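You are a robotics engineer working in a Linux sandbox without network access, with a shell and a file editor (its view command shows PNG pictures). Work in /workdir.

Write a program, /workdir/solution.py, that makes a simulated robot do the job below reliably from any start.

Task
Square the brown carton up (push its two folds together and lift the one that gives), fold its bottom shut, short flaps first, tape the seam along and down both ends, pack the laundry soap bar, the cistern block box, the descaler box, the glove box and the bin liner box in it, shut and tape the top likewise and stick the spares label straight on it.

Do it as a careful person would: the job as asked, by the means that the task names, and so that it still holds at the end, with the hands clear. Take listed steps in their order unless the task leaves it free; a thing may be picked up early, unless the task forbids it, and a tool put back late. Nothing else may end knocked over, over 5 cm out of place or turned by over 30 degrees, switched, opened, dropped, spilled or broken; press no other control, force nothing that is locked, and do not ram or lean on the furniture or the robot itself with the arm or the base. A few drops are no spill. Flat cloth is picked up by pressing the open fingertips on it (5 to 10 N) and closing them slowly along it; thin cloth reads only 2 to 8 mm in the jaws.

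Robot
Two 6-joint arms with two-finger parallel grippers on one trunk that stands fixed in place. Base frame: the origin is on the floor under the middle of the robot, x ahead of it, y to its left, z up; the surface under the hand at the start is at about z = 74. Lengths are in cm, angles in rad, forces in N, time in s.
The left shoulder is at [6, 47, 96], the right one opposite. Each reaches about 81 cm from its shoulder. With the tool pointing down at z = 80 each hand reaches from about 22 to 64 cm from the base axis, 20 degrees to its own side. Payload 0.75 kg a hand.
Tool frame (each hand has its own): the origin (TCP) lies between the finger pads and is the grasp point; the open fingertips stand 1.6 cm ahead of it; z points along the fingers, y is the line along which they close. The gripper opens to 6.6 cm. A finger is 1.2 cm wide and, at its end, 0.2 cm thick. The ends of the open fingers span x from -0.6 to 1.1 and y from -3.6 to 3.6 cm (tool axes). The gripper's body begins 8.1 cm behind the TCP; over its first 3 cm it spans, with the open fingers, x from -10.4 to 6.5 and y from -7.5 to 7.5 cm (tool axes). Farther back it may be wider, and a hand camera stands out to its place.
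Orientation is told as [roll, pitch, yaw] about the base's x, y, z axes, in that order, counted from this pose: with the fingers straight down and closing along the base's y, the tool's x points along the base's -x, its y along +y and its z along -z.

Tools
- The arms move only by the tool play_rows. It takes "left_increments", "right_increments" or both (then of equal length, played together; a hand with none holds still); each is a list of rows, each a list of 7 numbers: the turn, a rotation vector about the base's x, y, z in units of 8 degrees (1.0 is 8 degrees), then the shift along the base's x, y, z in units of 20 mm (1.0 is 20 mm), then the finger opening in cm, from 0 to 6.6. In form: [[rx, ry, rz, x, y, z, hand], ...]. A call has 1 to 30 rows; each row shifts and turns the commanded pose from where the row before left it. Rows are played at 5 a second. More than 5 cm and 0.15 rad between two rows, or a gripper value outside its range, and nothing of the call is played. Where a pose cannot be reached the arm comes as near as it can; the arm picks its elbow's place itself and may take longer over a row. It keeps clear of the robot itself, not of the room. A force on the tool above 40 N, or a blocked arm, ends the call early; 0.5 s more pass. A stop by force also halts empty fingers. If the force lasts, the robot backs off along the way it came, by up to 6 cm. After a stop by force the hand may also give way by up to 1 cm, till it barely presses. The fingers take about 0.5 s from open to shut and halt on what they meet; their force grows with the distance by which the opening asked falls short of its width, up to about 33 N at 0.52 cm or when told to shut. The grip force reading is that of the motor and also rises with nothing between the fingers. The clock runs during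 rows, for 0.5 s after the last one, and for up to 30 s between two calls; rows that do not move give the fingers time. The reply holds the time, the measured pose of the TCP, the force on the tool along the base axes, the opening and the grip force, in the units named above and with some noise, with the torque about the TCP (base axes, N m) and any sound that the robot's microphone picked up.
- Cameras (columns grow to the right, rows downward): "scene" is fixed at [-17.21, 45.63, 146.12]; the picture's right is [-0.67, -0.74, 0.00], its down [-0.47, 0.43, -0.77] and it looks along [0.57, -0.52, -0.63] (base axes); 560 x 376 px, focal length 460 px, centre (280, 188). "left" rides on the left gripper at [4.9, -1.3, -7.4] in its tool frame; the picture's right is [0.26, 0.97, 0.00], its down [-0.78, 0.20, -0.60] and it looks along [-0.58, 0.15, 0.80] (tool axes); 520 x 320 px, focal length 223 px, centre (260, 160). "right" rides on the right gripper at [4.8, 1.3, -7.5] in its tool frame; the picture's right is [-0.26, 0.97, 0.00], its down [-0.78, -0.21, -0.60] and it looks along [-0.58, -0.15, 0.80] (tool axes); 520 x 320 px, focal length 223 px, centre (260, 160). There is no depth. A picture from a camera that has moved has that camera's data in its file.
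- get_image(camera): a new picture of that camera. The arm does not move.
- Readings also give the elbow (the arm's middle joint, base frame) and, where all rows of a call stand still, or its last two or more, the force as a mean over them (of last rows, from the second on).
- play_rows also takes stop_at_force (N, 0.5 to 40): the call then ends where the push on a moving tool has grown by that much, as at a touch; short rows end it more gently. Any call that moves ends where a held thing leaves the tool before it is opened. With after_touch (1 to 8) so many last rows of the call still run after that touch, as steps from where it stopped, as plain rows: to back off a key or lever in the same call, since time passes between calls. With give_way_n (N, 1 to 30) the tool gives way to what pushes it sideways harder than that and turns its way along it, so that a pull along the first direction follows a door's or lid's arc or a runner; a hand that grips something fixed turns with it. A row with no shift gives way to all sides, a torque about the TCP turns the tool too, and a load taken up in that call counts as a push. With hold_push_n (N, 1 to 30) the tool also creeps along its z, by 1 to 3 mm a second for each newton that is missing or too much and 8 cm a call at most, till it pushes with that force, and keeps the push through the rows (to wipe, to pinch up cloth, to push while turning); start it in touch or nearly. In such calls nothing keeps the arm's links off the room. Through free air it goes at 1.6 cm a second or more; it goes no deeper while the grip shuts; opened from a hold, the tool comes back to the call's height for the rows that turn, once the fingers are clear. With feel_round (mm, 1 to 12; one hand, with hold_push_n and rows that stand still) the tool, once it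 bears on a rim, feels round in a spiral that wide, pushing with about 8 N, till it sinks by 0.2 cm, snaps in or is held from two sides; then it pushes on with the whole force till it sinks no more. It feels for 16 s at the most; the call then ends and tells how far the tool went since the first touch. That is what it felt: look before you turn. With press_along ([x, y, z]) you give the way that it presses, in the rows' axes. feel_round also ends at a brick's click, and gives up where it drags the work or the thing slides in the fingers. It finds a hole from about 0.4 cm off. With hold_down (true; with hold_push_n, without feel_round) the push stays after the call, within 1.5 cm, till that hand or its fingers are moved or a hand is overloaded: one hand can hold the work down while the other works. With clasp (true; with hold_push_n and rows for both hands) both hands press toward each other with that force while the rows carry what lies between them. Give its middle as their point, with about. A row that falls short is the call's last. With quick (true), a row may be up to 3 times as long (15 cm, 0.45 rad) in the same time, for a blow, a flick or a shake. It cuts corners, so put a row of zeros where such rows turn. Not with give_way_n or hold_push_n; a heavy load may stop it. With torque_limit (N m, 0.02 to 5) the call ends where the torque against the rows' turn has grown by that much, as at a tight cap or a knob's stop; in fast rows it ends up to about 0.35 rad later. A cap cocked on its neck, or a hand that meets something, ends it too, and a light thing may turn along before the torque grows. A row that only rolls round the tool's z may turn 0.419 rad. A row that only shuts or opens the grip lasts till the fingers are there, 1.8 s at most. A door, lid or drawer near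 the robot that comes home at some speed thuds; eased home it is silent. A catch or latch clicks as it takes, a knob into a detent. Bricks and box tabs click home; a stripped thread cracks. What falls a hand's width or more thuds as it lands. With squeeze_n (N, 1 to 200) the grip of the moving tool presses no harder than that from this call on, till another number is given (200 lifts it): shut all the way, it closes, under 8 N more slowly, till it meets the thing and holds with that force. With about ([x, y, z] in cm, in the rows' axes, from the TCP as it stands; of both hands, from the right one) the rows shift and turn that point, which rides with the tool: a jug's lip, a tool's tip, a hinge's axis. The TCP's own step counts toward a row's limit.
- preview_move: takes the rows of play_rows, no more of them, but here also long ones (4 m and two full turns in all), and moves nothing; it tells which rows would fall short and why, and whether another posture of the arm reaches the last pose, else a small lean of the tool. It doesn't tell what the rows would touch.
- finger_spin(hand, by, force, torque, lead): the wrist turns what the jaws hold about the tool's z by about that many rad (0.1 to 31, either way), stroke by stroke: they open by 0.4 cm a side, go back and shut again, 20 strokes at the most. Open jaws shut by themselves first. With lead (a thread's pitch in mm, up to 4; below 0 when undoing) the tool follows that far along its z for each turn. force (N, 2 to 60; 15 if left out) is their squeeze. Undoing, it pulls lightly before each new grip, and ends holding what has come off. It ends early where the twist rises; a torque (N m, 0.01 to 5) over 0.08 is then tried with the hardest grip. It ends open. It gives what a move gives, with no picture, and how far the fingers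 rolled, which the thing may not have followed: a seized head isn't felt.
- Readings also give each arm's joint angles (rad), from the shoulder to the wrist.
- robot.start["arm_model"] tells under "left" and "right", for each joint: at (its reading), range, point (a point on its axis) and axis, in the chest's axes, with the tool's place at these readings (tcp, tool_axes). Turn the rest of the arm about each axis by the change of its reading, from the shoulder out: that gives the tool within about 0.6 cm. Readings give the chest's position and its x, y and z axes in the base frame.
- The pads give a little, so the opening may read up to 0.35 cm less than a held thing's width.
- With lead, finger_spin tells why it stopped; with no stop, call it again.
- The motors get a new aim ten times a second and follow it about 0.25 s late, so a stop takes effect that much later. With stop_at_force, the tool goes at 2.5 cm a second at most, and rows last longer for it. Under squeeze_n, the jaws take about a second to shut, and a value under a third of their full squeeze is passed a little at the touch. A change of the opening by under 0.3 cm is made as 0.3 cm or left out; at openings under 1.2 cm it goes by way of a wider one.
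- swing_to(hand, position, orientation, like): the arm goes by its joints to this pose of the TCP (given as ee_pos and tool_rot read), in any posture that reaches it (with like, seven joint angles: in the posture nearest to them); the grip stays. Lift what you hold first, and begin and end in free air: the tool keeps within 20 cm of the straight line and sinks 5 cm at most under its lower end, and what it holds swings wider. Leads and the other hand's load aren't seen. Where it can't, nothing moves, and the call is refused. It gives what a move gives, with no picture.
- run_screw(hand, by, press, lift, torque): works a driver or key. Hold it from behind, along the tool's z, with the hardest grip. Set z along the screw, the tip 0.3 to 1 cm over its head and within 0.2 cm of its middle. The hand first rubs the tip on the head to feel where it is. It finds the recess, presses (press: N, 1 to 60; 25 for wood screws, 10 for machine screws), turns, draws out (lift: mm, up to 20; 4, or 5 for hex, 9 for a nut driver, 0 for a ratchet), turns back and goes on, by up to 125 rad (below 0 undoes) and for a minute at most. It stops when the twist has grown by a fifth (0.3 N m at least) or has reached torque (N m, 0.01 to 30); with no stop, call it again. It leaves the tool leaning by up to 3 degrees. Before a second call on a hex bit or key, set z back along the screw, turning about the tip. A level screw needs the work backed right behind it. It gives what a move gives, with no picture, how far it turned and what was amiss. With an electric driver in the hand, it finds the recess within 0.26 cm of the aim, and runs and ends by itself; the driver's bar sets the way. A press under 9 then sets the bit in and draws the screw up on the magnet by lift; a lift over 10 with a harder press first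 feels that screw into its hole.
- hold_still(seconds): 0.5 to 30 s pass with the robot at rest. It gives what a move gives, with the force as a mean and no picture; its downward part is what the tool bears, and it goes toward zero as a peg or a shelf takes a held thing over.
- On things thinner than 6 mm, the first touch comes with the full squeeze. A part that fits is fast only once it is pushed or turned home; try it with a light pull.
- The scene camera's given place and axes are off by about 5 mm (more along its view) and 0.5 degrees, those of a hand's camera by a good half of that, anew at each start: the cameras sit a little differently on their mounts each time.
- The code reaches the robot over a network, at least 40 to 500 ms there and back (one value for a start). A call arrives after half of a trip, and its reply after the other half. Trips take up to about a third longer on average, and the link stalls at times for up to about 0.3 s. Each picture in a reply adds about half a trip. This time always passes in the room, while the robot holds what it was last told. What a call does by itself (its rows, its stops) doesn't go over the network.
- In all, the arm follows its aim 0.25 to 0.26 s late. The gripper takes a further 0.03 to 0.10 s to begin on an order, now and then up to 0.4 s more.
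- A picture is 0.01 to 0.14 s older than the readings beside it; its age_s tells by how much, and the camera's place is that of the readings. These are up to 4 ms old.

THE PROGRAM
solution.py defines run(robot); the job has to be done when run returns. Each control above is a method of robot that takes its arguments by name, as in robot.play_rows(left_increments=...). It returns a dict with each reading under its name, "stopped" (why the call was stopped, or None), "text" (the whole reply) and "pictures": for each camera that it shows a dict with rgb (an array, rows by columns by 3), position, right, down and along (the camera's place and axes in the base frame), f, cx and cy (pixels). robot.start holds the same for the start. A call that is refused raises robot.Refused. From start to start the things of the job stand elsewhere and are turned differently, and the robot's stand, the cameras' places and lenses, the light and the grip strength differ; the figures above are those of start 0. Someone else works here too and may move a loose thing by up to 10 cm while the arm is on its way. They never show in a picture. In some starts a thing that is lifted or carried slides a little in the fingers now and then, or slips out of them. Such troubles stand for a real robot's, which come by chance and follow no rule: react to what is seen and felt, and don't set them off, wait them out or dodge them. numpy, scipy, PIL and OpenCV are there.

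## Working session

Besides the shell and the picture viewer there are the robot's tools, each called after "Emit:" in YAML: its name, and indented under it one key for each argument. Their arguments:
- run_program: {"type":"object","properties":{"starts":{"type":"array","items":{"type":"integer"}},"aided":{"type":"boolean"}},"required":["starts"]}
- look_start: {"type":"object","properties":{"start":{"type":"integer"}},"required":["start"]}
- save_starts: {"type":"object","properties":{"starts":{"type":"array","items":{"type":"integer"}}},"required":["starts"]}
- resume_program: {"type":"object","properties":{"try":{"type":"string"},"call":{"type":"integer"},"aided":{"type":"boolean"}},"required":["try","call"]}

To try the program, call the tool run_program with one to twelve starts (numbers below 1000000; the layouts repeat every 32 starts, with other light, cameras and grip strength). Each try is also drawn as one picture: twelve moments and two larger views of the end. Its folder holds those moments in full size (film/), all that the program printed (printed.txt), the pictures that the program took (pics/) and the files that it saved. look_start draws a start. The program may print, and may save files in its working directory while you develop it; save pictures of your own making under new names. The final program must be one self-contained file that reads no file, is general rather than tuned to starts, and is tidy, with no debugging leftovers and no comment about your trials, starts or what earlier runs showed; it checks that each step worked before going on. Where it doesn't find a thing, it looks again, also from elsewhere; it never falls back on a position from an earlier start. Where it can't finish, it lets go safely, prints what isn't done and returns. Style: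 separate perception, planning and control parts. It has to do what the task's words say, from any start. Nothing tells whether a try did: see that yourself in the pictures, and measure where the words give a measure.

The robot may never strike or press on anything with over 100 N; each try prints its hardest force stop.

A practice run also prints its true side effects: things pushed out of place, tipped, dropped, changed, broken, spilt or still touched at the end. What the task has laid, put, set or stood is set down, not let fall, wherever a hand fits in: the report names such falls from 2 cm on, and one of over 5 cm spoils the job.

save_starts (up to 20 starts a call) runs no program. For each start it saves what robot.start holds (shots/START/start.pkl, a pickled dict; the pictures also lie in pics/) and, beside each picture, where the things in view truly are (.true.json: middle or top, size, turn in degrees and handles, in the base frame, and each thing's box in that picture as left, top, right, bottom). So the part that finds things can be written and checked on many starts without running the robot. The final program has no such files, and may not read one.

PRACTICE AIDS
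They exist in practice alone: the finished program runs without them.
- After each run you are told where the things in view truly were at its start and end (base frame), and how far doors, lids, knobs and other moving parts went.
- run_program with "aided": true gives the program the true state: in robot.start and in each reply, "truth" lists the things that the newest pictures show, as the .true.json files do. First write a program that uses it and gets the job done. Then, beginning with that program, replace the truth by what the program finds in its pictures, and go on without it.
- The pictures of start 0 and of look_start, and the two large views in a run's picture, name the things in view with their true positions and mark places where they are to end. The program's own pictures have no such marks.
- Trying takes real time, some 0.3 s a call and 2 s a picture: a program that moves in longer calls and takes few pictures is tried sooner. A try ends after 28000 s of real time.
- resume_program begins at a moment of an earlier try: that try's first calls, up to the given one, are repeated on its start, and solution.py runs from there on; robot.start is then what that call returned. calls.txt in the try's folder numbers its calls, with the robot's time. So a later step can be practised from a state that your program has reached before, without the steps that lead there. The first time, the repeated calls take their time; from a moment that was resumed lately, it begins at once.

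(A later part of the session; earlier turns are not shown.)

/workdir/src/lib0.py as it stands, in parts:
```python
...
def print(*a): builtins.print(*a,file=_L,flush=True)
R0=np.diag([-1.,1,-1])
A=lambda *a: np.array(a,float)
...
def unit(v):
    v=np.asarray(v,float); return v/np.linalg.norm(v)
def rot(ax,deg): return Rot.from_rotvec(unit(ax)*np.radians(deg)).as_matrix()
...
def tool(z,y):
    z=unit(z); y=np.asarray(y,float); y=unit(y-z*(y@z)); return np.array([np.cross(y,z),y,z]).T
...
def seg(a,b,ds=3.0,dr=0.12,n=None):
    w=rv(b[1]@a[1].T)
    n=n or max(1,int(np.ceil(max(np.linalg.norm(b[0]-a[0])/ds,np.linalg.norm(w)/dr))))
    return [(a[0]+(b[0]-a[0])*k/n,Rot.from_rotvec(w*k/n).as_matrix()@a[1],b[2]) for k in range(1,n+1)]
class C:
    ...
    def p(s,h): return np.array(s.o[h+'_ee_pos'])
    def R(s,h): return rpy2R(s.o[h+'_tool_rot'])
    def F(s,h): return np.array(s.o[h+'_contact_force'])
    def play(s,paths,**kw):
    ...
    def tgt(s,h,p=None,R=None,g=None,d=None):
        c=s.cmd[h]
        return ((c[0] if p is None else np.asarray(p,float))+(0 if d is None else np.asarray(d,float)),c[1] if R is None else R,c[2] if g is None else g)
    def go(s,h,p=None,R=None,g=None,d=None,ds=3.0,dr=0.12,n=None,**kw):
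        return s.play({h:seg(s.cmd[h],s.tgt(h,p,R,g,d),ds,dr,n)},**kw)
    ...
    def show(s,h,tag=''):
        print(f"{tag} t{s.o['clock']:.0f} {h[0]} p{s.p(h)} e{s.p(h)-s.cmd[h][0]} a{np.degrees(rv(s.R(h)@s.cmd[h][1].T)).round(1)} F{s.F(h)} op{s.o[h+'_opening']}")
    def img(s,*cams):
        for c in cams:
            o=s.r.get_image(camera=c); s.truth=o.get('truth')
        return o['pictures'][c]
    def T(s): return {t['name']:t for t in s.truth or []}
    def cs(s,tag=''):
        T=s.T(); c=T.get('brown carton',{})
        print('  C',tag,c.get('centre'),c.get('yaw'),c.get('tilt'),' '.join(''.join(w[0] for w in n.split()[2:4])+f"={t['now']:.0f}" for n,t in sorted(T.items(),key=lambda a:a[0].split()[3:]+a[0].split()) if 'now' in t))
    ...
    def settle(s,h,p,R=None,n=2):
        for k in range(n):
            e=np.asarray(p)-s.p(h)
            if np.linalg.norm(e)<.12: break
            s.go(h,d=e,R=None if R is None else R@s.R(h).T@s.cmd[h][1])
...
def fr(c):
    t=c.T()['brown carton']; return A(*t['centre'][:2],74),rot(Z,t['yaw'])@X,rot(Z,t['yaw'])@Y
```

```bash
cd /workdir; cat >> src/lib0.py <<'E'
class Dia:
    """state: s,z of left fold, dx, yaw, roll, th, al, eL, eR, gL, gR, dep, sq"""
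    K='s z dx yaw roll th al eL eR gL gR dep sq up pitch'.split()
    def __init__(d,c,o,yaw):
        d.c=c; d.o=o; d.y0=yaw
        d.cur=dict(s=-12,z=.5,dx=0,yaw=yaw,roll=0,th=0,al=0,eL=-70,eR=-70,gL=6.6,gR=6.6,dep=.6,sq=-3,up=0,pitch=0)
    def st(d,k):
        ex=rot(Z,k['yaw'])@X; ez=np.cross(Z,ex); u=lambda a: A(np.cos(np.radians(a)),np.sin(np.radians(a)))
        a=A(k['s'],k['z']); cc=a+24*u(k['al'])+17*u(k['al']+k['th']); m=(a+cc)/2; dg=unit(cc-a)
        e0=rot(Z,d.y0)@X; M=d.o+m[0]*e0+m[1]*Z+k['dx']*X; W=rot(ex,-k['roll']); out={}
        for h,f,sg,e,g,a1 in(('left',a,1,k['eL'],k['gL'],k['al']),('right',cc,-1,k['eR'],k['gR'],-k['al']-k['th'])):
            z=u(e)*[sg,1]; n=u(e+90)*[sg,1]; lam=-g/2+k['dep']*max(0,-np.tan(np.radians(a1-e)))
            t=f+sg*dg*k['sq']/2+z*(k['dep']-1.6)-lam*n-m
            zz=z[0]*ex+z[1]*Z; R=np.array([-ez,np.cross(zz,-ez),zz]).T
            out[h]=(M+W@(t[0]*ex+t[1]*Z-k['up']*ez),W@R@rot(Y,-k['pitch']),g)
        return out
    def to(d,k=8,**n):
        new={**d.cur,**n}; P=[d.st({q:d.cur[q]+(new[q]-d.cur[q])*i/k for q in d.K}) for i in range(1,k+1)]; d.cur=new
        c=d.c; c.play({h:[p[h] for p in P] for h in('left','right')}); print(n)
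        print('   ',*[f"{h[0]} e{c.p(h)-c.cmd[h][0]} F{c.F(h)}" for h in c.cmd]); c.cs()
E
dev/b <<'E'
def run(robot):
    c=C(robot); h='right'; l='left'
    o,ex,ez=fr(c); d=Dia(c,o-1*ez,c.T()['brown carton']['yaw'])
    P=d.st(d.cur)
    c.play({k:seg(c.cmd[k],(P[k][0]+12*Z,*P[k][1:])) for k in P})
    for k in P:
        c.go(k,d=-8*Z); c.settle(k,P[k][0]+4*Z); c.go(k,d=-6*Z,ds=.5,stop_at_force=4); c.show(k); print(P[k][0])
    c.img('scene','left','right')
    d.to(sq=3); d.to(th=12,sq=5,eL=-62,eR=-62); d.to(th=25,sq=5,eL=-50,eR=-55,z=.8); c.img('scene')
    d.to(th=45,al=-10,z=6,s=-7,eL=-35,eR=-45,gL=5,gR=4,dep=1,sq=3); c.img('scene')
    d.to(th=90,al=-35,z=20,s=-8,eL=0,eR=-10,gL=4,gR=4,dep=1.9,sq=1,yaw=-90,k=12); c.img('scene','left','right')
    d.to(th=120,al=-43,z=23,s=-6,eL=12,eR=-12,dep=1.15,sq=1); 
    d.to(th=150,al=-43,z=24,s=-2,eL=25,eR=-25,dep=.55,sq=1); c.img('scene','left','right')
    d.to(th=120,al=-43,z=23,s=-6,eL=12,eR=-12,dep=1.15,sq=1); 
    d.to(th=100,al=-38,z=22,s=-8,eL=10,eR=-10,dep=1.7,sq=1); c.img('scene')
    d.to(roll=90,k=14); c.img('scene','left','right')
E
```

```text
(no output)
```

Emit:
run_program:
  starts: [10]
  aided: true

```text
start 10: the program crashed; ended at 28 s after 24 calls; force stops 0; side effects: sp carton right is still touched; picture: runs/013_start10/film.png
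truly, at the start (base frame, cm): brown carton middle [38.3, -12.6, 74.2], turned -81.0 degrees; laundry soap bar middle [36.8, 33.6, 75.7], turned 66.0 degrees; brown carton inside top [33.6, -13.3, 82.8], turned -81.0 degrees; cistern block box middle [28.8, 13.2, 75.5], turned -10.0 degrees; descaler box middle [25.2, 26.7, 75.8], turned -92.0 degrees; glove box middle [28.2, -46.0, 75.9], turned 1.0 degrees; bin liner box middle [47.2, -48.7, 76.0], turned 1.0 degrees; spares label middle [44.1, 13.5, 81.5], turned -108.0 degrees; brown carton back bottom flap middle [31.3, -30.8, 75.2], turned to 0.0 degrees (shut 90.0, open 0.0); brown carton back wall middle [40.9, -29.3, 75.2], turned to 178.0 degrees (shut 90.0, open 0.0); brown carton front bottom flap middle [28.7, -14.0, 74.2], turned to 0.0 degrees (shut 90.0, open 0.0); brown carton left bottom flap middle [28.6, -10.5, 74.9], turned to 0.0 degrees (shut 90.0, open 0.0); brown carton left wall middle [37.7, -9.1, 74.9], turned to 2.0 degrees (shut 90.0, open 0.0); brown carton back top flap middle [50.4, -27.9, 75.2], turned to 0.0 degrees (shut 90.0, open 0.0); brown carton front top flap middle [47.8, -11.1, 74.2], turned to 0.0 degrees (shut 90.0, open 0.0); brown carton left top flap middle [46.9, -7.7, 74.9], turned to 0.0 degrees (shut 90.0, open 0.0)
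truly, at the end (base frame, cm): brown carton middle [46.3, -15.6, 85.1], turned -100.0 degrees; laundry soap bar middle [36.8, 33.6, 75.7], turned 66.0 degrees; brown carton inside top [43.5, -11.1, 93.5], turned -100.0 degrees; cistern block box middle [28.8, 13.2, 75.5], turned -10.0 degrees; descaler box middle [25.2, 26.7, 75.8], turned -92.0 degrees; glove box middle [28.2, -46.0, 75.9], turned 1.0 degrees; bin liner box middle [47.2, -48.8, 76.0], turned 2.0 degrees; spares label middle [44.1, 13.5, 81.5], turned -108.0 degrees; brown carton right wall middle [43.2, -33.5, 94.6], turned to 6.2 degrees (shut 90.0, open 0.0); brown carton back wall middle [44.0, -29.8, 94.3], turned to 173.8 degrees (shut 90.0, open 0.0); brown carton right bottom flap middle [34.2, -31.3, 95.7], turned to 0.0 degrees (shut 90.0, open 0.0); brown carton back bottom flap middle [34.7, -27.6, 95.4], turned to 0.0 degrees (shut 90.0, open 0.0); brown carton right top flap middle [52.1, -35.6, 93.6], turned to -0.0 degrees (shut 90.0, open 0.0); brown carton back top flap middle [53.3, -32.0, 93.2], turned to 0.0 degrees (shut 90.0, open 0.0); brown carton left wall middle [47.2, -11.9, 84.8], turned to 6.2 degrees (shut 90.0, open 0.0); brown carton left bottom flap middle [38.3, -9.8, 85.8], turned to 0.0 degrees (shut 90.0, open 0.0)
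truly, parts that move: brown carton back bottom flap turns from 90 (shut) to 0 (open) degrees: 0 at the start, 0 to 0 on the way, 0 at the end; brown carton back wall turns from 90 (shut) to 0 (open) degrees: 178 at the start, 166.2 to 178 on the way, 173.8 at the end; brown carton front bottom flap turns from 90 (shut) to 0 (open) degrees: 0 at the start, 0 to 0 on the way, 0 at the end; brown carton left bottom flap turns from 90 (shut) to 0 (open) degrees: 0 at the start, 0 to 0 on the way, 0 at the end; brown carton left wall turns from 90 (shut) to 0 (open) degrees: 2 at the start, 2 to 13.8 on the way, 6.2 at the end; brown carton back top flap turns from 90 (shut) to 0 (open) degrees: 0 at the start, 0 to 0 on the way, 0 at the end; brown carton front top flap turns from 90 (shut) to 0 (open) degrees: 0 at the start, 0 to 0 on the way, 0 at the end; brown carton left top flap turns from 90 (shut) to 0 (open) degrees: 0 at the start, 0 to 0 on the way, 0 at the end
Traceback (most recent call last):
  File "solution.py", line 157, in run
    d.to(th=150,al=-43,z=24,s=-2,eL=25,eR=-25,dep=.55,sq=1); c.img('scene','left','right')
    ~~~~^^^^^^^^^^^^^^^^^^^^^^^^^^^^^^^^^^^^^^^^^^^^^^^^^^^
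  File "solution.py", line 143, in to
    c=d.c; c.play({h:[p[h] for p in P] for h in('left','right')}); print(n)
           ~~~~~~^^^^^^^^^^^^^^^^^^^^^^^^^^^^^^^^^^^^^^^^^^^^^^^^
  File "solution.py", line 39, in play
    s.o=s.r.play_rows(**a,**kw); s.truth=s.o.get('truth')
        ~~~~~~~~~~~~~^^^^^^^^^^
Refused: row 1 steps farther than a row can; nothing moved
```

```bash
cd /workdir; dev/l; dev/v 4 0.7
```

```text
/workdir/runs/013_start10 23 27.8 s play_rows
  ! ['stopped in row 11 (left hand): touch']
 t8 l p[35.83 -2.34 76.36] e[0. 0. 0.] a[0. 0. 0.] F[-1.9  3.4  1.3] op6.57
[35.63 -2.15 76.57]
  ! ['stopped in row 10 (right hand): touch']
 t13 r p[ 41.48 -39.98  76.59] e[0. 0. 0.] a[0. 0. 0.] F[ 0.1  0.7 -3.1] op6.57
[ 41.65 -40.16  76.57]
{'sq': 3}
    l e[0.47 0.86 0.01] F[-9.1 19.2  5. ] r e[ 0.34 -1.41 -0.02] F[ 6.2 -5.7 -0.2]
  C  [38.6, -12.7, 74.2] -81.0 0 bb=0 lb=0 rb=-0 lt=0 rt=-0 bw=178 lw=2 rw=2
{'th': 12, 'sq': 5, 'eL': -62, 'eR': -62}
    l e[ 1.31  1.22 -0.31] F[2.  3.6 5. ] r e[ 0.36 -2.38 -0.4 ] F[ 1.8 -9.5 -5.2]
  C  [39.4, -13.5, 74.4] -83.0 1 bb=0 lb=0 rb=-0 lt=0 rt=-0 bw=166 lw=14 rw=14
{'th': 25, 'sq': 5, 'eL': -50, 'eR': -55, 'z': 0.8}
    l e[ 0.66  0.62 -1.07] F[ 7.5 -6.6 -6.8] r e[-0.15 -0.66 -0.5 ] F[ 0.2 -0.9 -5.4]
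  C  [39.2, -14.3, 76.4] -82.0 11 bb=0 lb=0 rb=-0 lt=0 rt=-0 bw=167 lw=13 rw=13
{'th': 45, 'al': -10, 'z': 6, 's': -7, 'eL': -35, 'eR': -45, 'gL': 5, 'gR': 4, 'dep': 1, 'sq': 3}
    l e[ 0.15  0.37 -1.64] F[ 2.5 -2.4 -5.5] r e[ 0.06 -0.34  0.38] F[-5.7  0.5  0.5]
  C  [40.1, -18.9, 81.8] -82.0 14 bb=0 lb=0 rb=0 bt=0 rt=-0 bw=177 lw=3 rw=3
{'th': 90, 'al': -35, 'z': 20, 's': -8, 'eL': 0, 'eR': -10, 'gL': 4, 'gR': 4, 'dep': 1.9, 'sq': 1, 'yaw': -90}
    l e[ 3.76  2.31 -1.29] F[ 1.  14.9 -2.7] r e[ 1.16 -2.62 -0.2 ] F[  3.2 -15.4  -4.5]
  C  [44.3, -15.7, 92.5] -97.0 2 bb=0 lb=0 rb=0 bt=0 rt=-0 bw=174 lw=6 rw=6
  ! ['stopped in row 8 (left hand): the arm was blocked (hand on something outside); the commanded pose is now the measured one']
{'th': 120, 'al': -43, 'z': 23, 's': -6, 'eL': 12, 'eR': -12, 'dep': 1.15, 'sq': 1}
    l e[0. 0. 0.] F[ 0.6  0.4 -0.6] r e[0. 0. 0.] F[-2.5  1.7  0.9]
  C  [47.0, -14.1, 92.8] -102.0 6 bb=0 fb=0 lb=0 bt=0 lt=0 rt=-0 bw=174 lw=6
/workdir/runs/013_start10 8
```

View /workdir/v/a.png

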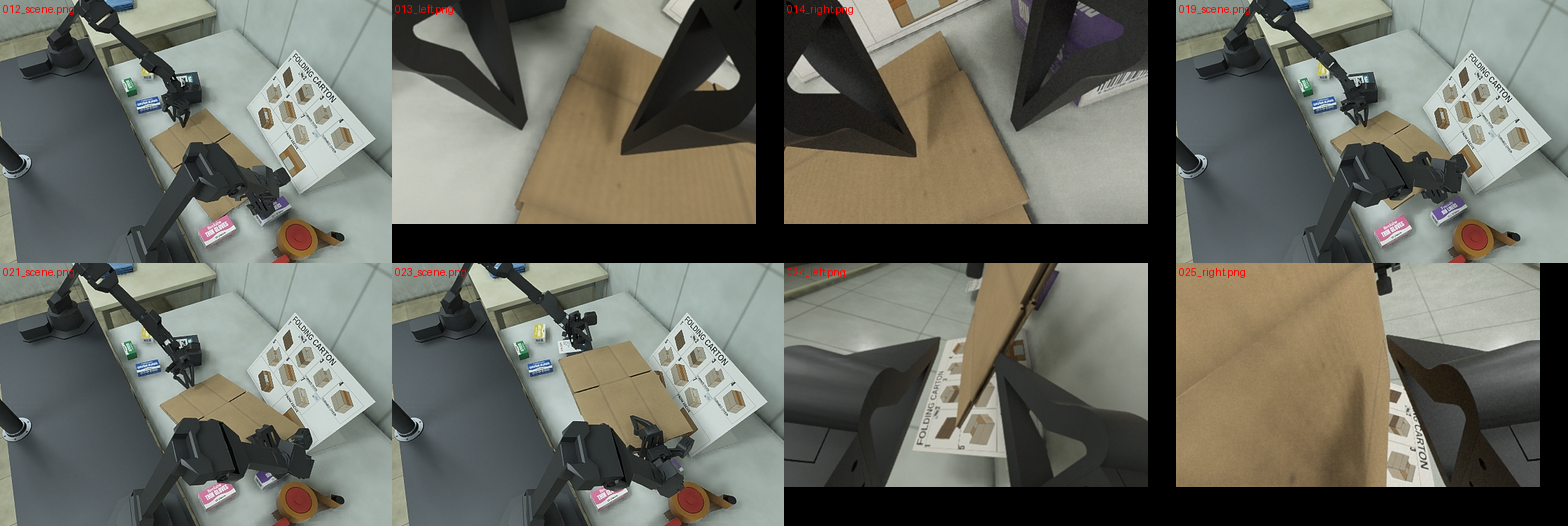

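```bash
cd /workdir; dev/b <<'E'
def run(robot):
    c=C(robot); h='right'; l='left'
    ez=rot(Z,-81)@Y; d=Dia(c,A(38.3,-12.6,74)-1*ez,-81)
    d.to(sq=3); d.to(th=12,sq=5,eL=-67,eR=-72); d.to(th=25,sq=4,eL=-57,eR=-75); d.to(th=38,sq=3,eL=-45,eR=-75); c.img('scene','left','right')
    d.to(th=50,al=-8,z=4,s=-9,eL=-33,eR=-58,gL=3.5,gR=3.5,dep=.8,sq=2.5); c.img('scene','left','right')
    d.to(th=70,al=-25,z=12,s=-8,eL=-20,eR=-35,gL=3,gR=3,dep=1.2,sq=2,yaw=-86); 
    d.to(th=90,al=-35,z=20,s=-8,eL=0,eR=-10,dep=1.5,sq=1.5,yaw=-90); c.img('scene','left','right')
    if c.T()['brown carton back wall']['now']>130: return
    d.to(th=120,al=-43,z=23,s=-6,eL=12,eR=-12,dep=1.15,sq=1,gL=4,gR=4); 
    d.to(th=150,al=-43,z=24,s=-2,eL=25,eR=-25,dep=.55,sq=1); c.img('scene','left','right')
    d.to(th=120,al=-43,z=23,s=-6,eL=12,eR=-12,dep=1.15,sq=1); 
    d.to(th=100,al=-38,z=22,s=-8,eL=10,eR=-10,dep=1.7,sq=1); c.img('scene')
    d.to(roll=90,k=14); c.img('scene','left','right')
E
```

```text
(no output)
```

Emit:
resume_program:
  try: "013_start10"
  call: 11
  aided: true

```text
start 10: the program ran to its end; ended at 43 s after 28 calls; force stops 0; side effects: none; picture: runs/014_start10/film.png
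truly, at the start (base frame, cm): brown carton middle [38.3, -12.6, 74.2], turned -81.0 degrees; laundry soap bar middle [36.8, 33.6, 75.7], turned 66.0 degrees; brown carton inside top [33.6, -13.3, 82.8], turned -81.0 degrees; cistern block box middle [28.8, 13.2, 75.5], turned -10.0 degrees; descaler box middle [25.2, 26.7, 75.8], turned -92.0 degrees; glove box middle [28.2, -46.0, 75.9], turned 1.0 degrees; bin liner box middle [47.2, -48.7, 76.0], turned 1.0 degrees; spares label middle [44.1, 13.5, 81.5], turned -108.0 degrees; brown carton back bottom flap middle [31.3, -30.8, 75.2], turned to 0.0 degrees (shut 90.0, open 0.0); brown carton back wall middle [40.9, -29.3, 75.2], turned to 178.0 degrees (shut 90.0, open 0.0); brown carton front bottom flap middle [28.7, -14.0, 74.2], turned to 0.0 degrees (shut 90.0, open 0.0); brown carton left bottom flap middle [28.6, -10.5, 74.9], turned to 0.0 degrees (shut 90.0, open 0.0); brown carton left wall middle [37.7, -9.1, 74.9], turned to 2.0 degrees (shut 90.0, open 0.0); brown carton back top flap middle [50.4, -27.9, 75.2], turned to 0.0 degrees (shut 90.0, open 0.0); brown carton front top flap middle [47.8, -11.1, 74.2], turned to 0.0 degrees (shut 90.0, open 0.0); brown carton left top flap middle [46.9, -7.7, 74.9], turned to 0.0 degrees (shut 90.0, open 0.0)
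truly, at the end (base frame, cm): brown carton middle [41.4, -12.2, 84.9], turned -96.0 degrees; laundry soap bar middle [36.8, 33.6, 75.7], turned 66.0 degrees; cistern block box middle [28.8, 13.2, 75.5], turned -10.0 degrees; descaler box middle [25.2, 26.7, 75.8], turned -92.0 degrees; glove box middle [28.2, -46.0, 75.9], turned 1.0 degrees; bin liner box middle [47.2, -48.8, 76.0], turned 2.0 degrees; spares label middle [44.1, 13.5, 81.5], turned -108.0 degrees; brown carton left wall middle [41.0, -15.3, 95.8], turned to 62.3 degrees (shut 90.0, open 0.0); brown carton back wall middle [39.5, -29.4, 85.1], turned to 117.7 degrees (shut 90.0, open 0.0); brown carton left bottom flap middle [31.9, -14.2, 95.8], turned to 0.1 degrees (shut 90.0, open 0.0); brown carton left top flap middle [50.2, -16.3, 95.8], turned to 0.0 degrees (shut 90.0, open 0.0); brown carton back top flap middle [49.1, -30.5, 85.1], turned to 0.0 degrees (shut 90.0, open 0.0); brown carton back bottom flap middle [29.9, -28.3, 85.1], turned to 0.1 degrees (shut 90.0, open 0.0); brown carton front bottom flap middle [31.8, -11.1, 84.9], turned to 0.2 degrees (shut 90.0, open 0.0); brown carton front top flap middle [50.9, -13.3, 84.9], turned to 1.2 degrees (shut 90.0, open 0.0); brown carton right bottom flap middle [30.6, -25.3, 74.2], turned to 0.1 degrees (shut 90.0, open 0.0)
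truly, parts that move: brown carton back bottom flap turns from 90 (shut) to 0 (open) degrees: 0 at the start, 0 to 0.1 on the way, 0.1 at the end; brown carton back wall turns from 90 (shut) to 0 (open) degrees: 178 at the start, 45 to 178 on the way, 117.7 at the end; brown carton front bottom flap turns from 90 (shut) to 0 (open) degrees: 0 at the start, 0 to 0.2 on the way, 0.2 at the end; brown carton left bottom flap turns from 90 (shut) to 0 (open) degrees: 0 at the start, 0 to 0.1 on the way, 0.1 at the end; brown carton left wall turns from 90 (shut) to 0 (open) degrees: 2 at the start, 2 to 135 on the way, 62.3 at the end; brown carton back top flap turns from 90 (shut) to 0 (open) degrees: 0 at the start, 0 to 0 on the way, 0 at the end; brown carton front top flap turns from 90 (shut) to 0 (open) degrees: 0 at the start, 0 to 1.2 on the way, 1.2 at the end; brown carton left top flap turns from 90 (shut) to 0 (open) degrees: 0 at the start, 0 to 0 on the way, 0 at the end
```

```bash
cd /workdir; dev/l; dev/v 4 0.7
```

```text
/workdir/runs/014_start10 39 42.8 s get_image
{'sq': 3}
    l e[0.47 0.86 0.02] F[-9.2 17.8  4.3] r e[ 0.31 -1.4  -0.03] F[ 5.  -6.1 -2.2]
  C  [38.6, -12.7, 74.2] -81.0 0 bb=0 fb=0 lb=0 bt=0 ft=0 lt=0 bw=178 lw=2
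{'th': 12, 'sq': 5, 'eL': -67, 'eR': -72}
    l e[ 1.43  1.59 -0.26] F[-3.6 13.6  5.6] r e[ 0.73 -2.98 -0.27] F[  6.2 -12.7  -5.2]
  C  [39.4, -13.0, 75.1] -83.0 4 bb=0 fb=0 lb=0 bt=0 ft=0 lt=0 bw=178 lw=2
{'th': 25, 'sq': 4, 'eL': -57, 'eR': -75}
    l e[ 1.33  1.33 -0.54] F[1.5 7.5 8.7] r e[ 0.8  -3.42 -0.4 ] F[  2.5 -13.7  -3.6]
  C  [39.4, -12.9, 76.1] -83.0 9 bb=0 fb=0 lb=0 bt=0 ft=0 lt=0 bw=178 lw=2
{'th': 38, 'sq': 3, 'eL': -45, 'eR': -75}
    l e[ 1.06  0.94 -0.98] F[ 5.5 -0.2 -1.6] r e[ 0.41 -1.78 -0.21] F[ 2. -6. -2.]
  C  [39.5, -13.5, 74.2] -84.0 0 bb=0 fb=0 lb=0 bt=0 ft=0 lt=0 bw=139 lw=41
{'th': 50, 'al': -8, 'z': 4, 's': -9, 'eL': -33, 'eR': -58, 'gL': 3.5, 'gR': 3.5, 'dep': 0.8, 'sq': 2.5}
    l e[ 0.86  0.87 -1.14] F[ 2.1  2.1 -3. ] r e[ 0.31 -0.99  0.42] F[-5.9 -4.1  1.9]
  C  [40.6, -16.4, 76.3] -83.0 7 bb=0 lb=0 rb=-0 lt=0 rt=-0 bw=127 lw=53 rw=53
{'th': 70, 'al': -25, 'z': 12, 's': -8, 'eL': -20, 'eR': -35, 'gL': 3, 'gR': 3, 'dep': 1.2, 'sq': 2, 'yaw': -86}
    l e[ 0.4   0.57 -2.09] F[ 0.2  1.8 -6.5] r e[ 0.63 -0.64  0.58] F[ 0.7 -2.1  2.1]
  C  [41.1, -16.7, 80.3] -87.0 22 bb=0 lb=0 rb=-0 lt=0 rt=-0 bw=105 lw=75 rw=75
{'th': 90, 'al': -35, 'z': 20, 's': -8, 'eL': 0, 'eR': -10, 'dep': 1.5, 'sq': 1.5, 'yaw': -90}
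    l e[ 0.46 -0.09 -1.1 ] F[-1.4  3.4 -2.4] r e[ 0.71 -0.73  0.57] F[ 1.  -2.8  1.6]
  C  [40.7, -15.9, 86.7] -96.0 35 bb=0 lb=0 rb=-0 lt=0 rt=-0 bw=85 lw=95 rw=95
{'th': 120, 'al': -43, 'z': 23, 's': -6, 'eL': 12, 'eR': -12, 'dep': 1.15, 'sq': 1, 'gL': 4, 'gR': 4}
    l e[0.8  0.01 0.07] F[-4.9  6.9  2.4] r e[ 0.49 -0.57 -0.09] F[ 6.  -1.9 -5.4]
  C  [36.4, -15.5, 89.7] -124.0 58 bb=0 fb=0 lb=0 rb=-0 lt=0 rt=-0 bw=58 lw=122 rw=122
{'th': 150, 'al': -43, 'z': 24, 's': -2, 'eL': 25, 'eR': -25, 'dep': 0.55, 'sq': 1}
    l e[ 3.44  1.46 -0.38] F[-3.8 14.8  1.7] r e[ 1.03 -1.57  0.54] F[ -3.1 -10.9   3.5]
  C  [37.6, -15.3, 89.8] -140.0 63 bb=0 fb=0 lb=0 rb=-0 lt=0 rt=-2 bw=45 lw=135 rw=135
{'th': 120, 'al': -43, 'z': 23, 's': -6, 'eL': 12, 'eR': -12, 'dep': 1.15, 'sq': 1}
    l e[ 0.26 -0.65 -1.17] F[ 7.  -7.1 -7.3] r e[ 0.45 -0.16  0.62] F[1.  0.2 3.3]
  C  [41.4, -13.0, 85.3] -96.0 67 bb=0 fb=0 lb=0 bt=0 ft=1 lt=0 bw=113 lw=67
{'th': 100, 'al': -38, 'z': 22, 's': -8, 'eL': 10, 'eR': -10, 'dep': 1.7, 'sq': 1}
    l e[ 0.11 -0.59 -0.95] F[ 6.1 -7.3 -7.6] r e[ 0.4  -0.05  0.66] F[-2.   0.7  1.9]
  C  [41.4, -12.3, 84.9] -96.0 63 bb=0 fb=0 lb=0 bt=0 ft=1 lt=0 bw=117 lw=63 rw=63
{'roll': 90}
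    l e[ 0.44 -0.33 -0.92] F[ 6.1 -5.8 -7. ] r e[ 0.17 -0.32  0.4 ] F[-4.4  1.7  2.1]
  C  [41.4, -12.2, 84.9] -96.0 62 bb=0 fb=0 lb=0 bt=0 ft=1 lt=0 bw=118 lw=62 rw=62
/workdir/runs/014_start10 17
```

View /workdir/v/a.png

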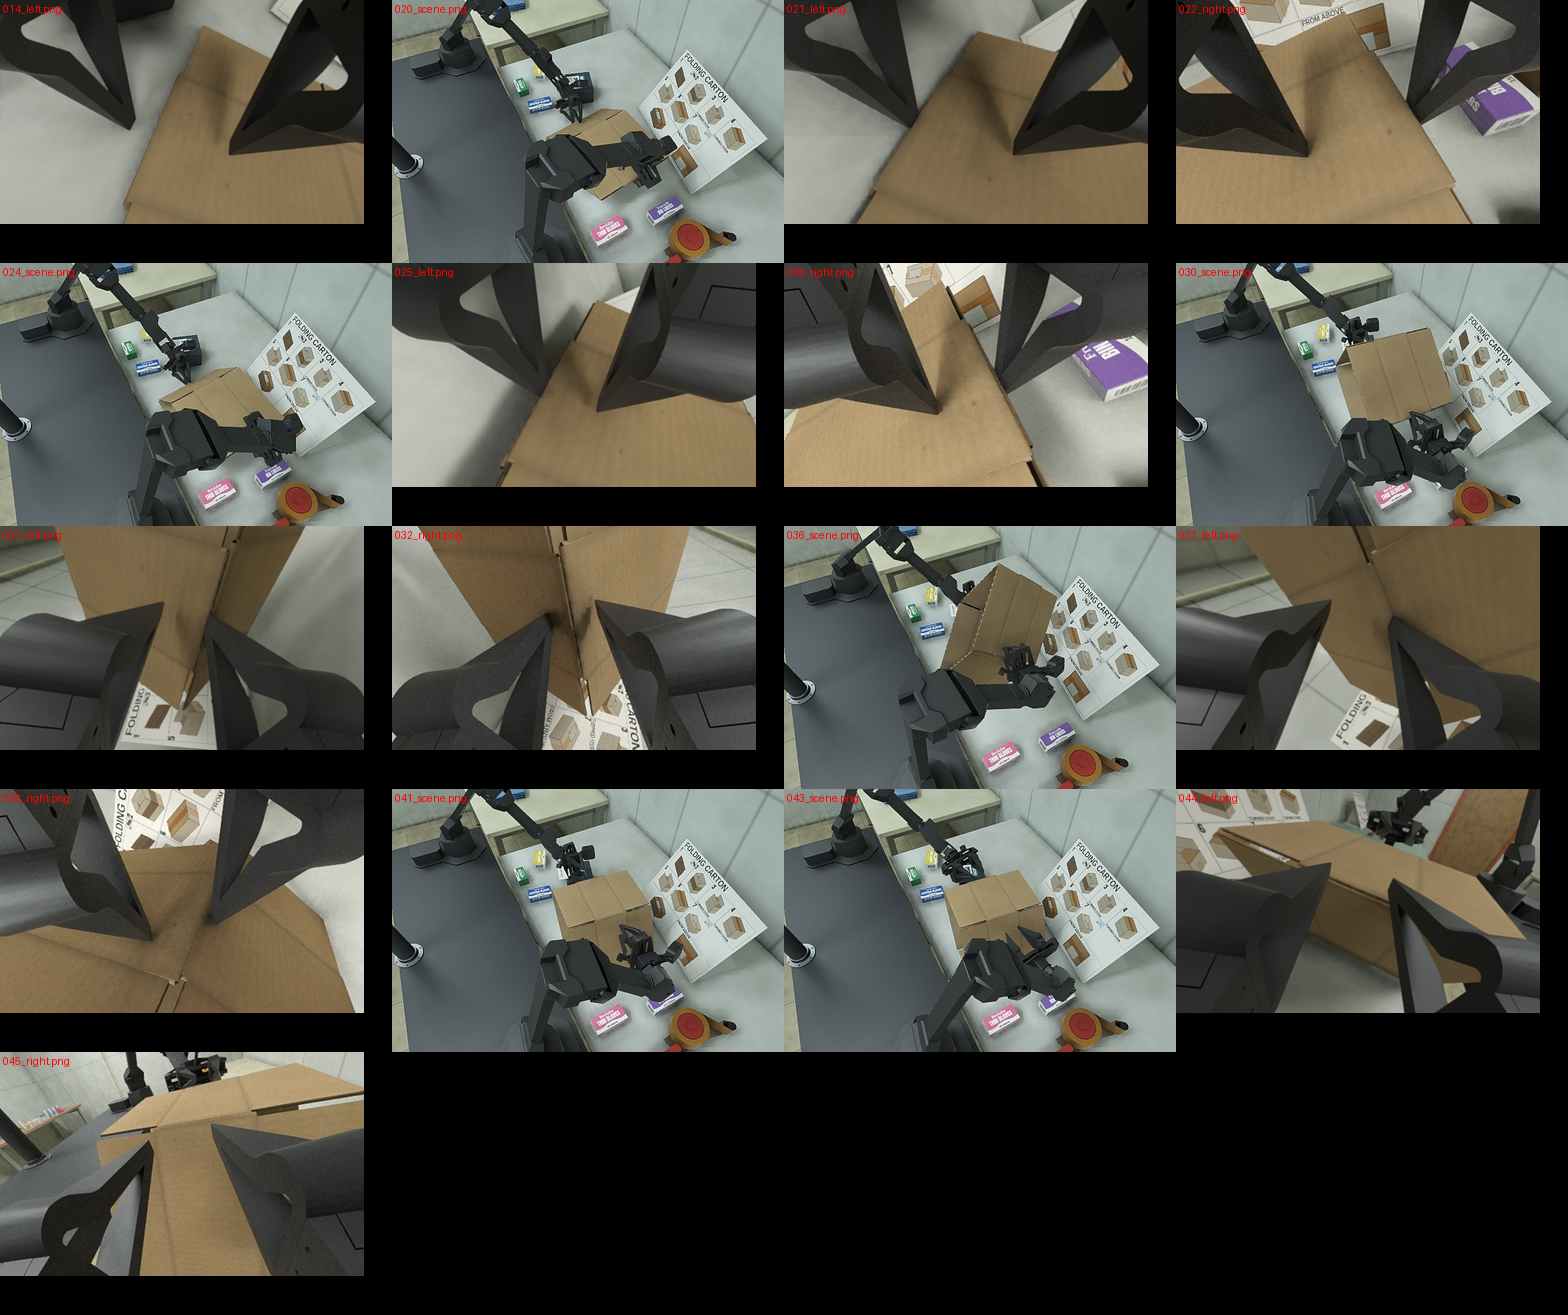

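```bash
cd /workdir; sed -n 22,30p runs/014_start10/calls.txt | tr '\n' ';'; dev/b <<'E'
def run(robot):
    c=C(robot); h='right'; l='left'
    ez=rot(Z,-81)@Y; d=Dia(c,A(38.3,-12.6,74)-1*ez,-81)
    d.cur.update(th=90,al=-35,z=20,s=-8,eL=0,eR=-10,dep=1.5,sq=1.5,yaw=-90,gL=3,gR=3); c.cmd=d.st(d.cur)
    d.to(roll=45,z=22,eL=10); d.to(roll=90,z=20); c.img('scene')
    d.to(z=15.5); c.img('scene')
    d.to(th=130,al=-44,z=15.5,s=-3,eL=20,eR=-20,dep=.9,gL=4,gR=4,sq=1);c.img('scene')
    d.to(th=90,al=-35,s=-8,eL=10,eR=-10,dep=2,sq=0)
    d.to(th=60,al=-24,s=-11,eL=6,eR=-6,dep=2,sq=0,gL=6,gR=6); c.img('scene'); c.cs()
    d.to(sq=-8); c.img('scene','left','right'); c.cs()
E
```

```text
22 24.4 s get_image;23 27.1 s play_rows;24 29.4 s play_rows;25 29.4 s get_image;26 29.5 s get_image;27 29.6 s get_image;28 32.3 s play_rows;29 34.5 s play_rows;30 34.5 s get_image;
```

Emit:
resume_program:
  try: "014_start10"
  call: 26
  aided: true

```text
start 10: the program ran to its end; ended at 46 s after 14 calls; force stops 0; side effects: sp label feed is still touched; picture: runs/015_start10/film.png
truly, at the start (base frame, cm): brown carton middle [38.3, -12.6, 74.2], turned -81.0 degrees; laundry soap bar middle [36.8, 33.6, 75.7], turned 66.0 degrees; brown carton inside top [33.6, -13.3, 82.8], turned -81.0 degrees; cistern block box middle [28.8, 13.2, 75.5], turned -10.0 degrees; descaler box middle [25.2, 26.7, 75.8], turned -92.0 degrees; glove box middle [28.2, -46.0, 75.9], turned 1.0 degrees; bin liner box middle [47.2, -48.7, 76.0], turned 1.0 degrees; spares label middle [44.1, 13.5, 81.5], turned -108.0 degrees; brown carton back bottom flap middle [31.3, -30.8, 75.2], turned to 0.0 degrees (shut 90.0, open 0.0); brown carton back wall middle [40.9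, -29.3, 75.2], turned to 178.0 degrees (shut 90.0, open 0.0); brown carton front bottom flap middle [28.7, -14.0, 74.2], turned to 0.0 degrees (shut 90.0, open 0.0); brown carton left bottom flap middle [28.6, -10.5, 74.9], turned to 0.0 degrees (shut 90.0, open 0.0); brown carton left wall middle [37.7, -9.1, 74.9], turned to 2.0 degrees (shut 90.0, open 0.0); brown carton back top flap middle [50.4, -27.9, 75.2], turned to 0.0 degrees (shut 90.0, open 0.0); brown carton front top flap middle [47.8, -11.1, 74.2], turned to 0.0 degrees (shut 90.0, open 0.0); brown carton left top flap middle [46.9, -7.7, 74.9], turned to 0.0 degrees (shut 90.0, open 0.0)
truly, at the end (base frame, cm): brown carton middle [31.6, -16.6, 87.9], turned -119.0 degrees; laundry soap bar middle [36.8, 33.6, 75.7], turned 66.0 degrees; brown carton inside top [39.2, -20.8, 92.6], turned -119.0 degrees; cistern block box middle [28.8, 13.2, 75.5], turned -10.0 degrees; descaler box middle [25.2, 26.7, 75.8], turned -92.0 degrees; glove box middle [28.2, -46.0, 75.9], turned 1.0 degrees; bin liner box middle [47.2, -48.8, 76.0], turned 2.0 degrees; spares label middle [44.5, 14.9, 81.5], turned -115.0 degrees; brown carton left wall middle [45.1, -10.3, 87.9], turned to 89.2 degrees (shut 90.0, open 0.0); brown carton left bottom flap middle [45.1, -10.3, 97.1], turned to 0.0 degrees (shut 90.0, open 0.0); brown carton right wall middle [33.2, -31.6, 87.9], turned to 89.2 degrees (shut 90.0, open 0.0); brown carton right bottom flap middle [33.2, -31.6, 97.1], turned to -0.0 degrees (shut 90.0, open 0.0); brown carton back wall middle [46.6, -25.3, 87.9], turned to 90.8 degrees (shut 90.0, open 0.0); brown carton left top flap middle [45.1, -10.3, 78.7], turned to 0.0 degrees (shut 90.0, open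 0.0); brown carton right top flap middle [33.2, -31.6, 78.7], turned to -0.0 degrees (shut 90.0, open 0.0); brown carton back bottom flap middle [46.6, -25.3, 97.5], turned to 0.0 degrees (shut 90.0, open 0.0)
truly, parts that move: brown carton back bottom flap turns from 90 (shut) to 0 (open) degrees: 0 at the start, 0 to 0 on the way, 0 at the end; brown carton back wall turns from 90 (shut) to 0 (open) degrees: 178 at the start, 48.7 to 178 on the way, 90.8 at the end; brown carton front bottom flap turns from 90 (shut) to 0 (open) degrees: 0 at the start, 0 to 0.2 on the way, 0.2 at the end; brown carton left bottom flap turns from 90 (shut) to 0 (open) degrees: 0 at the start, 0 to 0 on the way, 0 at the end; brown carton left wall turns from 90 (shut) to 0 (open) degrees: 2 at the start, 2 to 131.3 on the way, 89.2 at the end; brown carton back top flap turns from 90 (shut) to 0 (open) degrees: 0 at the start, 0 to 0.5 on the way, 0.5 at the end; brown carton front top flap turns from 90 (shut) to 0 (open) degrees: 0 at the start, 0 to 0 on the way, 0 at the end; brown carton left top flap turns from 90 (shut) to 0 (open) degrees: 0 at the start, 0 to 0 on the way, 0 at the end
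```

```bash
cd /workdir; dev/l; dev/v 4 0.7
```

```text
/workdir/runs/015_start10 40 46.4 s get_image
{'roll': 45, 'z': 22, 'eL': 10}
    l e[ 0.81 -0.06 -1.15] F[ 7.  -5.1 -8.1] r e[ 0.42 -0.47  0.4 ] F[-5.6 -0.1 -0.1]
  C  [34.0, -15.6, 91.8] -128.0 73 bb=0 lb=0 rb=-0 lt=0 rt=-0 bw=82 lw=98 rw=98
{'roll': 90, 'z': 20}
    l e[ 0.85 -0.07 -1.1 ] F[ 7.  -6.3 -7.8] r e[ 0.3  -0.42  0.49] F[-4.5 -0.5  1.5]
  C  [32.3, -15.6, 93.7] -128.0 98 bb=0 lb=0 rb=-0 lt=0 rt=-0 bw=82 lw=98 rw=98
{'z': 15.5}
    l e[ 0.39 -0.04  0.42] F[-4.2  5.8  5.9] r e[ 0.22 -0.4   0.8 ] F[-4.5 -0.3  4.6]
  C  [32.3, -15.6, 89.2] -128.0 94 bb=0 fb=0 lb=0 rb=-0 lt=0 rt=-0 bw=82 lw=98 rw=98
{'th': 130, 'al': -44, 'z': 15.5, 's': -3, 'eL': 20, 'eR': -20, 'dep': 0.9, 'gL': 4, 'gR': 4, 'sq': 1}
    l e[0.73 0.37 0.19] F[-3.8  8.2  3.8] r e[ 0.29 -0.54  0.51] F[-5.1 -1.5  4. ]
  C  [31.5, -18.2, 88.1] -137.0 91 bb=0 lb=0 rb=-0 lt=0 rt=-0 bw=49 lw=131 rw=131
{'th': 90, 'al': -35, 's': -8, 'eL': 10, 'eR': -10, 'dep': 2, 'sq': 0}
    l e[-0.26 -0.61 -0.95] F[ 4.9 -7.9 -5.7] r e[ 0.3  -0.09  0.1 ] F[ 5.5 -2.6 -6. ]
  C  [32.0, -16.3, 87.9] -126.0 90 bb=0 fb=0 lb=0 rb=-0 lt=0 rt=-0 bw=82 lw=98 rw=98
{'th': 60, 'al': -24, 's': -11, 'eL': 6, 'eR': -6, 'dep': 2, 'sq': 0, 'gL': 6, 'gR': 6}
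    l e[-3.51 -2.73 -0.75] F[ -1.3 -14.1  -5.2] r e[ 0.11 -0.02  0.46] F[-5.4  1.1  3.5]
  C  [31.6, -16.6, 87.9] -119.0 90 bb=0 fb=0 lb=0 rb=-0 lt=0 rt=-0 bw=91 lw=89 rw=89
  C  [31.6, -16.6, 87.9] -119.0 90 bb=0 lb=0 rb=-0 lt=0 rt=-0 bw=91 lw=89 rw=89
{'sq': -8}
    l e[-4.   -3.58  0.56] F[ -2.6 -15.5   0.4] r e[ 0.19 -0.01  0.61] F[-4.1  2.2  2.6]
  C  [31.6, -16.6, 87.9] -119.0 90 bb=0 lb=0 rb=-0 lt=0 rt=-0 bw=91 lw=89 rw=89
  C  [31.6, -16.6, 87.9] -119.0 90 bb=0 lb=0 rb=-0 lt=0 rt=-0 bw=91 lw=89 rw=89
/workdir/runs/015_start10 8
```

View /workdir/v/a.png

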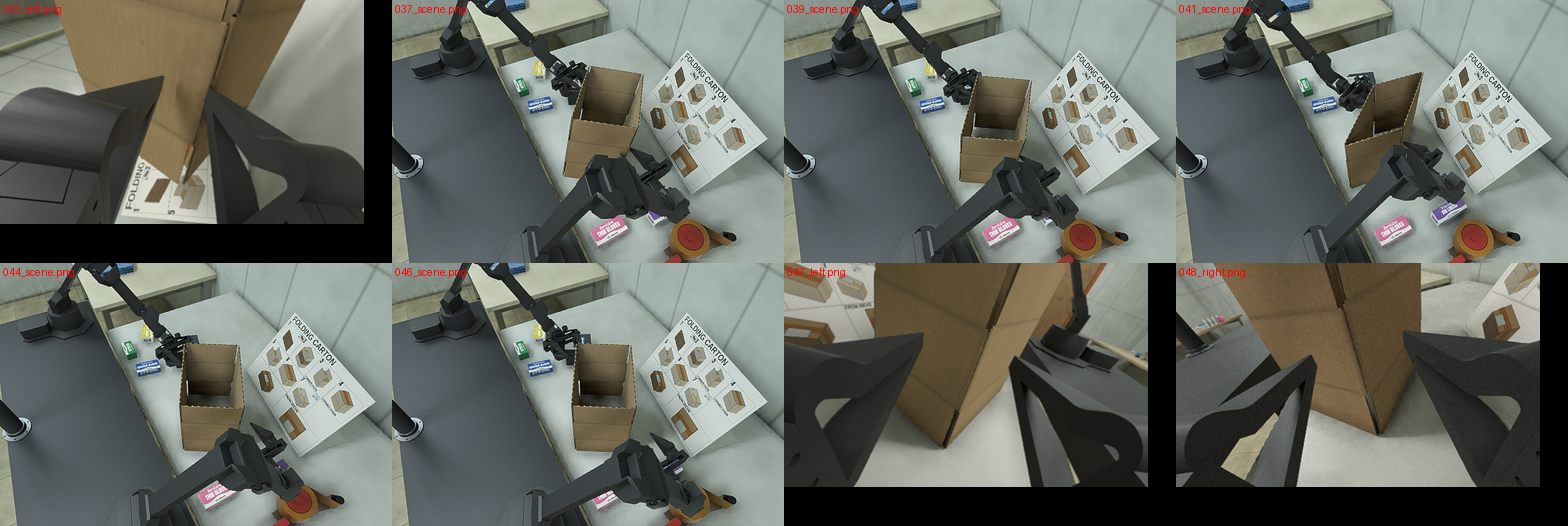

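```bash
cd /workdir; dev/b <<'E'
def run(robot):
    c=C(robot); h='right'; l='left'
    O=A(39.1,-20.9,93.0); ex=rot(Z,-119)@X; ey=rot(Z,-29)@X
    c.play({l:seg(c.cmd[l],c.tgt(l,d=22*Z)),h:seg(c.cmd[h],c.tgt(h,d=22*Z))})
    Rr=tool(-Z,-ex)
    c.play({l:seg(c.cmd[l],(A(36,8,110),rot(Z,-60)@rot(Y,-35)@R0,0)),h:seg(c.cmd[h],(O+15*ex+14*Z,Rr,0))})
    def arc(n,half,a0,a1,r=6.5,R=Rr):
        c.play({h:[(O+n*(half-r*np.sin(a))+Z*(r*np.cos(a)+1.6),R,0) for a in np.radians(np.linspace(a0,a1,int(abs(a1-a0)/10)+1)[1:])]})
    c.go(h,p=O+ex*(12+6.5*.342)+Z*(6.1+1.6)); c.img('scene'); c.cs()
    for a in (45,90,120,150):
        arc(ex,12,-20,a); c.show(h); c.cs(a); c.img('scene'); arc(ex,12,a,-20); c.cs('rel')
    c.img('scene','left'); robot.hold_still(seconds=10); c.img('scene'); c.cs()
E
```

```text
(no output)
```

Emit:
resume_program:
  try: "015_start10"
  call: 37
  aided: true

```text
start 10: the program ran to its end; ended at 87 s after 20 calls; force stops 2, the hardest at 48 N; side effects: none; picture: runs/016_start10/film.png
truly, at the start (base frame, cm): brown carton middle [38.3, -12.6, 74.2], turned -81.0 degrees; laundry soap bar middle [36.8, 33.6, 75.7], turned 66.0 degrees; brown carton inside top [33.6, -13.3, 82.8], turned -81.0 degrees; cistern block box middle [28.8, 13.2, 75.5], turned -10.0 degrees; descaler box middle [25.2, 26.7, 75.8], turned -92.0 degrees; glove box middle [28.2, -46.0, 75.9], turned 1.0 degrees; bin liner box middle [47.2, -48.7, 76.0], turned 1.0 degrees; spares label middle [44.1, 13.5, 81.5], turned -108.0 degrees; brown carton back bottom flap middle [31.3, -30.8, 75.2], turned to 0.0 degrees (shut 90.0, open 0.0); brown carton back wall middle [40.9, -29.3, 75.2], turned to 178.0 degrees (shut 90.0, open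 0.0); brown carton front bottom flap middle [28.7, -14.0, 74.2], turned to 0.0 degrees (shut 90.0, open 0.0); brown carton left bottom flap middle [28.6, -10.5, 74.9], turned to 0.0 degrees (shut 90.0, open 0.0); brown carton left wall middle [37.7, -9.1, 74.9], turned to 2.0 degrees (shut 90.0, open 0.0); brown carton back top flap middle [50.4, -27.9, 75.2], turned to 0.0 degrees (shut 90.0, open 0.0); brown carton front top flap middle [47.8, -11.1, 74.2], turned to 0.0 degrees (shut 90.0, open 0.0); brown carton left top flap middle [46.9, -7.7, 74.9], turned to 0.0 degrees (shut 90.0, open 0.0)
truly, at the end (base frame, cm): brown carton middle [37.1, -8.4, 87.9], turned -113.0 degrees; laundry soap bar middle [36.8, 33.6, 75.7], turned 66.0 degrees; cistern block box middle [28.8, 13.2, 75.5], turned -10.0 degrees; descaler box middle [25.2, 26.7, 75.8], turned -92.0 degrees; glove box middle [28.2, -46.0, 75.9], turned 1.0 degrees; bin liner box middle [47.2, -48.8, 76.0], turned 2.0 degrees; spares label middle [44.5, 15.4, 81.5], turned -117.0 degrees; brown carton right bottom flap middle [39.7, -24.2, 97.1], turned to -1.2 degrees (shut 90.0, open 0.0); brown carton right wall middle [39.7, -24.1, 87.9], turned to 81.5 degrees (shut 90.0, open 0.0); brown carton right top flap middle [39.7, -24.1, 78.7], turned to -0.0 degrees (shut 90.0, open 0.0); brown carton back bottom flap middle [51.9, -17.4, 97.5], turned to 0.0 degrees (shut 90.0, open 0.0); brown carton back wall middle [51.9, -17.4, 87.9], turned to 98.5 degrees (shut 90.0, open 0.0); brown carton front bottom flap middle [37.1, -8.4, 97.5], turned to 0.2 degrees (shut 90.0, open 0.0); brown carton left bottom flap middle [49.3, -1.7, 97.1], turned to -0.0 degrees (shut 90.0, open 0.0); brown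 carton back top flap middle [51.9, -17.4, 78.3], turned to 0.8 degrees (shut 90.0, open 0.0); brown carton front top flap middle [37.1, -8.4, 78.3], turned to -0.7 degrees (shut 90.0, open 0.0)
truly, parts that move: brown carton back bottom flap turns from 90 (shut) to 0 (open) degrees: 0 at the start, 0 to 0 on the way, 0 at the end; brown carton back wall turns from 90 (shut) to 0 (open) degrees: 178 at the start, 48.7 to 178 on the way, 98.5 at the end; brown carton front bottom flap turns from 90 (shut) to 0 (open) degrees: 0 at the start, 0 to 0.2 on the way, 0.2 at the end; brown carton left bottom flap turns from 90 (shut) to 0 (open) degrees: 0 at the start, 0 to 0 on the way, -0 at the end; brown carton left wall turns from 90 (shut) to 0 (open) degrees: 2 at the start, 2 to 131.3 on the way, 78.5 at the end; brown carton back top flap turns from 90 (shut) to 0 (open) degrees: 0 at the start, 0 to 3.6 on the way, 0.8 at the end; brown carton front top flap turns from 90 (shut) to 0 (open) degrees: 0 at the start, -2.9 to 0.2 on the way, -0.7 at the end; brown carton left top flap turns from 90 (shut) to 0 (open) degrees: 0 at the start, 0 to 0 on the way, 0 at the end
```

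```bash
cd /workdir; dev/l; dev/v 4 0.7
```

```text
/workdir/runs/016_start10 57 86.8 s get_image
  C  [31.6, -16.6, 87.9] -119.0 90 bb=0 fb=0 lb=0 rb=-0 bt=0 ft=0 rt=-0 bw=91 rw=89
 t57 r p[ 35.5  -27.73  99.02] e[-0.01 -0.35 -0.18] a[-0.5  0.7  0.5] F[-4.5 -4.1  0.1] op0.0
  C 45 [35.7, -10.1, 87.9] -118.0 90 bb=0 fb=0 lb=0 rb=2 bt=0 ft=0 rt=-0 bw=101 rw=79
  C rel [35.7, -10.1, 87.9] -118.0 90 bb=0 fb=0 lb=0 rb=1 bt=0 rt=-0 bw=101 lw=79 rw=79
 t62 r p[ 36.63 -25.98  94.87] e[ 0.2  -0.27  0.27] a[-0.3  0.2  0.4] F[ 0.8 -0.1  3.8] op0.0
  C 90 [37.1, -8.2, 87.9] -116.0 90 bb=0 fb=0 lb=0 rb=2 bt=0 ft=0 rt=-0 bw=102 rw=78
  C rel [37.1, -8.2, 87.9] -116.0 90 bb=0 fb=0 lb=0 rb=2 rt=-0 bw=102 lw=78 rw=78
 t68 r p[ 37.34 -25.99  93.75] e[1.33 0.48 2.4 ] a[ 2.  -3.3 -0.5] F[ 3.4  1.4 37.7] op0.0
  C 120 [37.5, -8.4, 87.9] -115.0 90 bb=0 fb=0 lb=0 rb=1 bt=4 ft=-3 rt=-0 bw=102 rw=78
  C rel [37.2, -8.2, 87.9] -115.0 90 bb=0 fb=0 lb=0 rb=1 rt=-0 bw=102 lw=78 rw=78
  ! ['stopped in row 16 (right hand): the force on the tool passed its limit at 48 N (the readings are from after the stop); the commanded pose is now the measured one']
 t75 r p[ 37.32 -26.13  93.74] e[0. 0. 0.] a[0. 0. 0.] F[-5.9 -3.8 -0.8] op0.0
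  C 150 [37.1, -8.4, 87.9] -113.0 90 bb=0 fb=0 lb=-0 rb=-1 bt=1 ft=-1 rt=-0 bw=98 rw=82
  ! ['stopped in row 3 (right hand): the force on the tool passed its limit at 44 N (the readings are from after the stop); the commanded pose is now the measured one']
  C rel [37.1, -8.4, 87.9] -113.0 90 bb=0 fb=0 lb=-0 rb=-1 bt=1 ft=-1 rt=-0 bw=98 rw=82
  C  [37.1, -8.4, 87.9] -113.0 90 bb=0 fb=0 lb=-0 rb=-1 bt=1 ft=-1 rt=-0 bw=98 rw=82
/workdir/runs/016_start10 8
```

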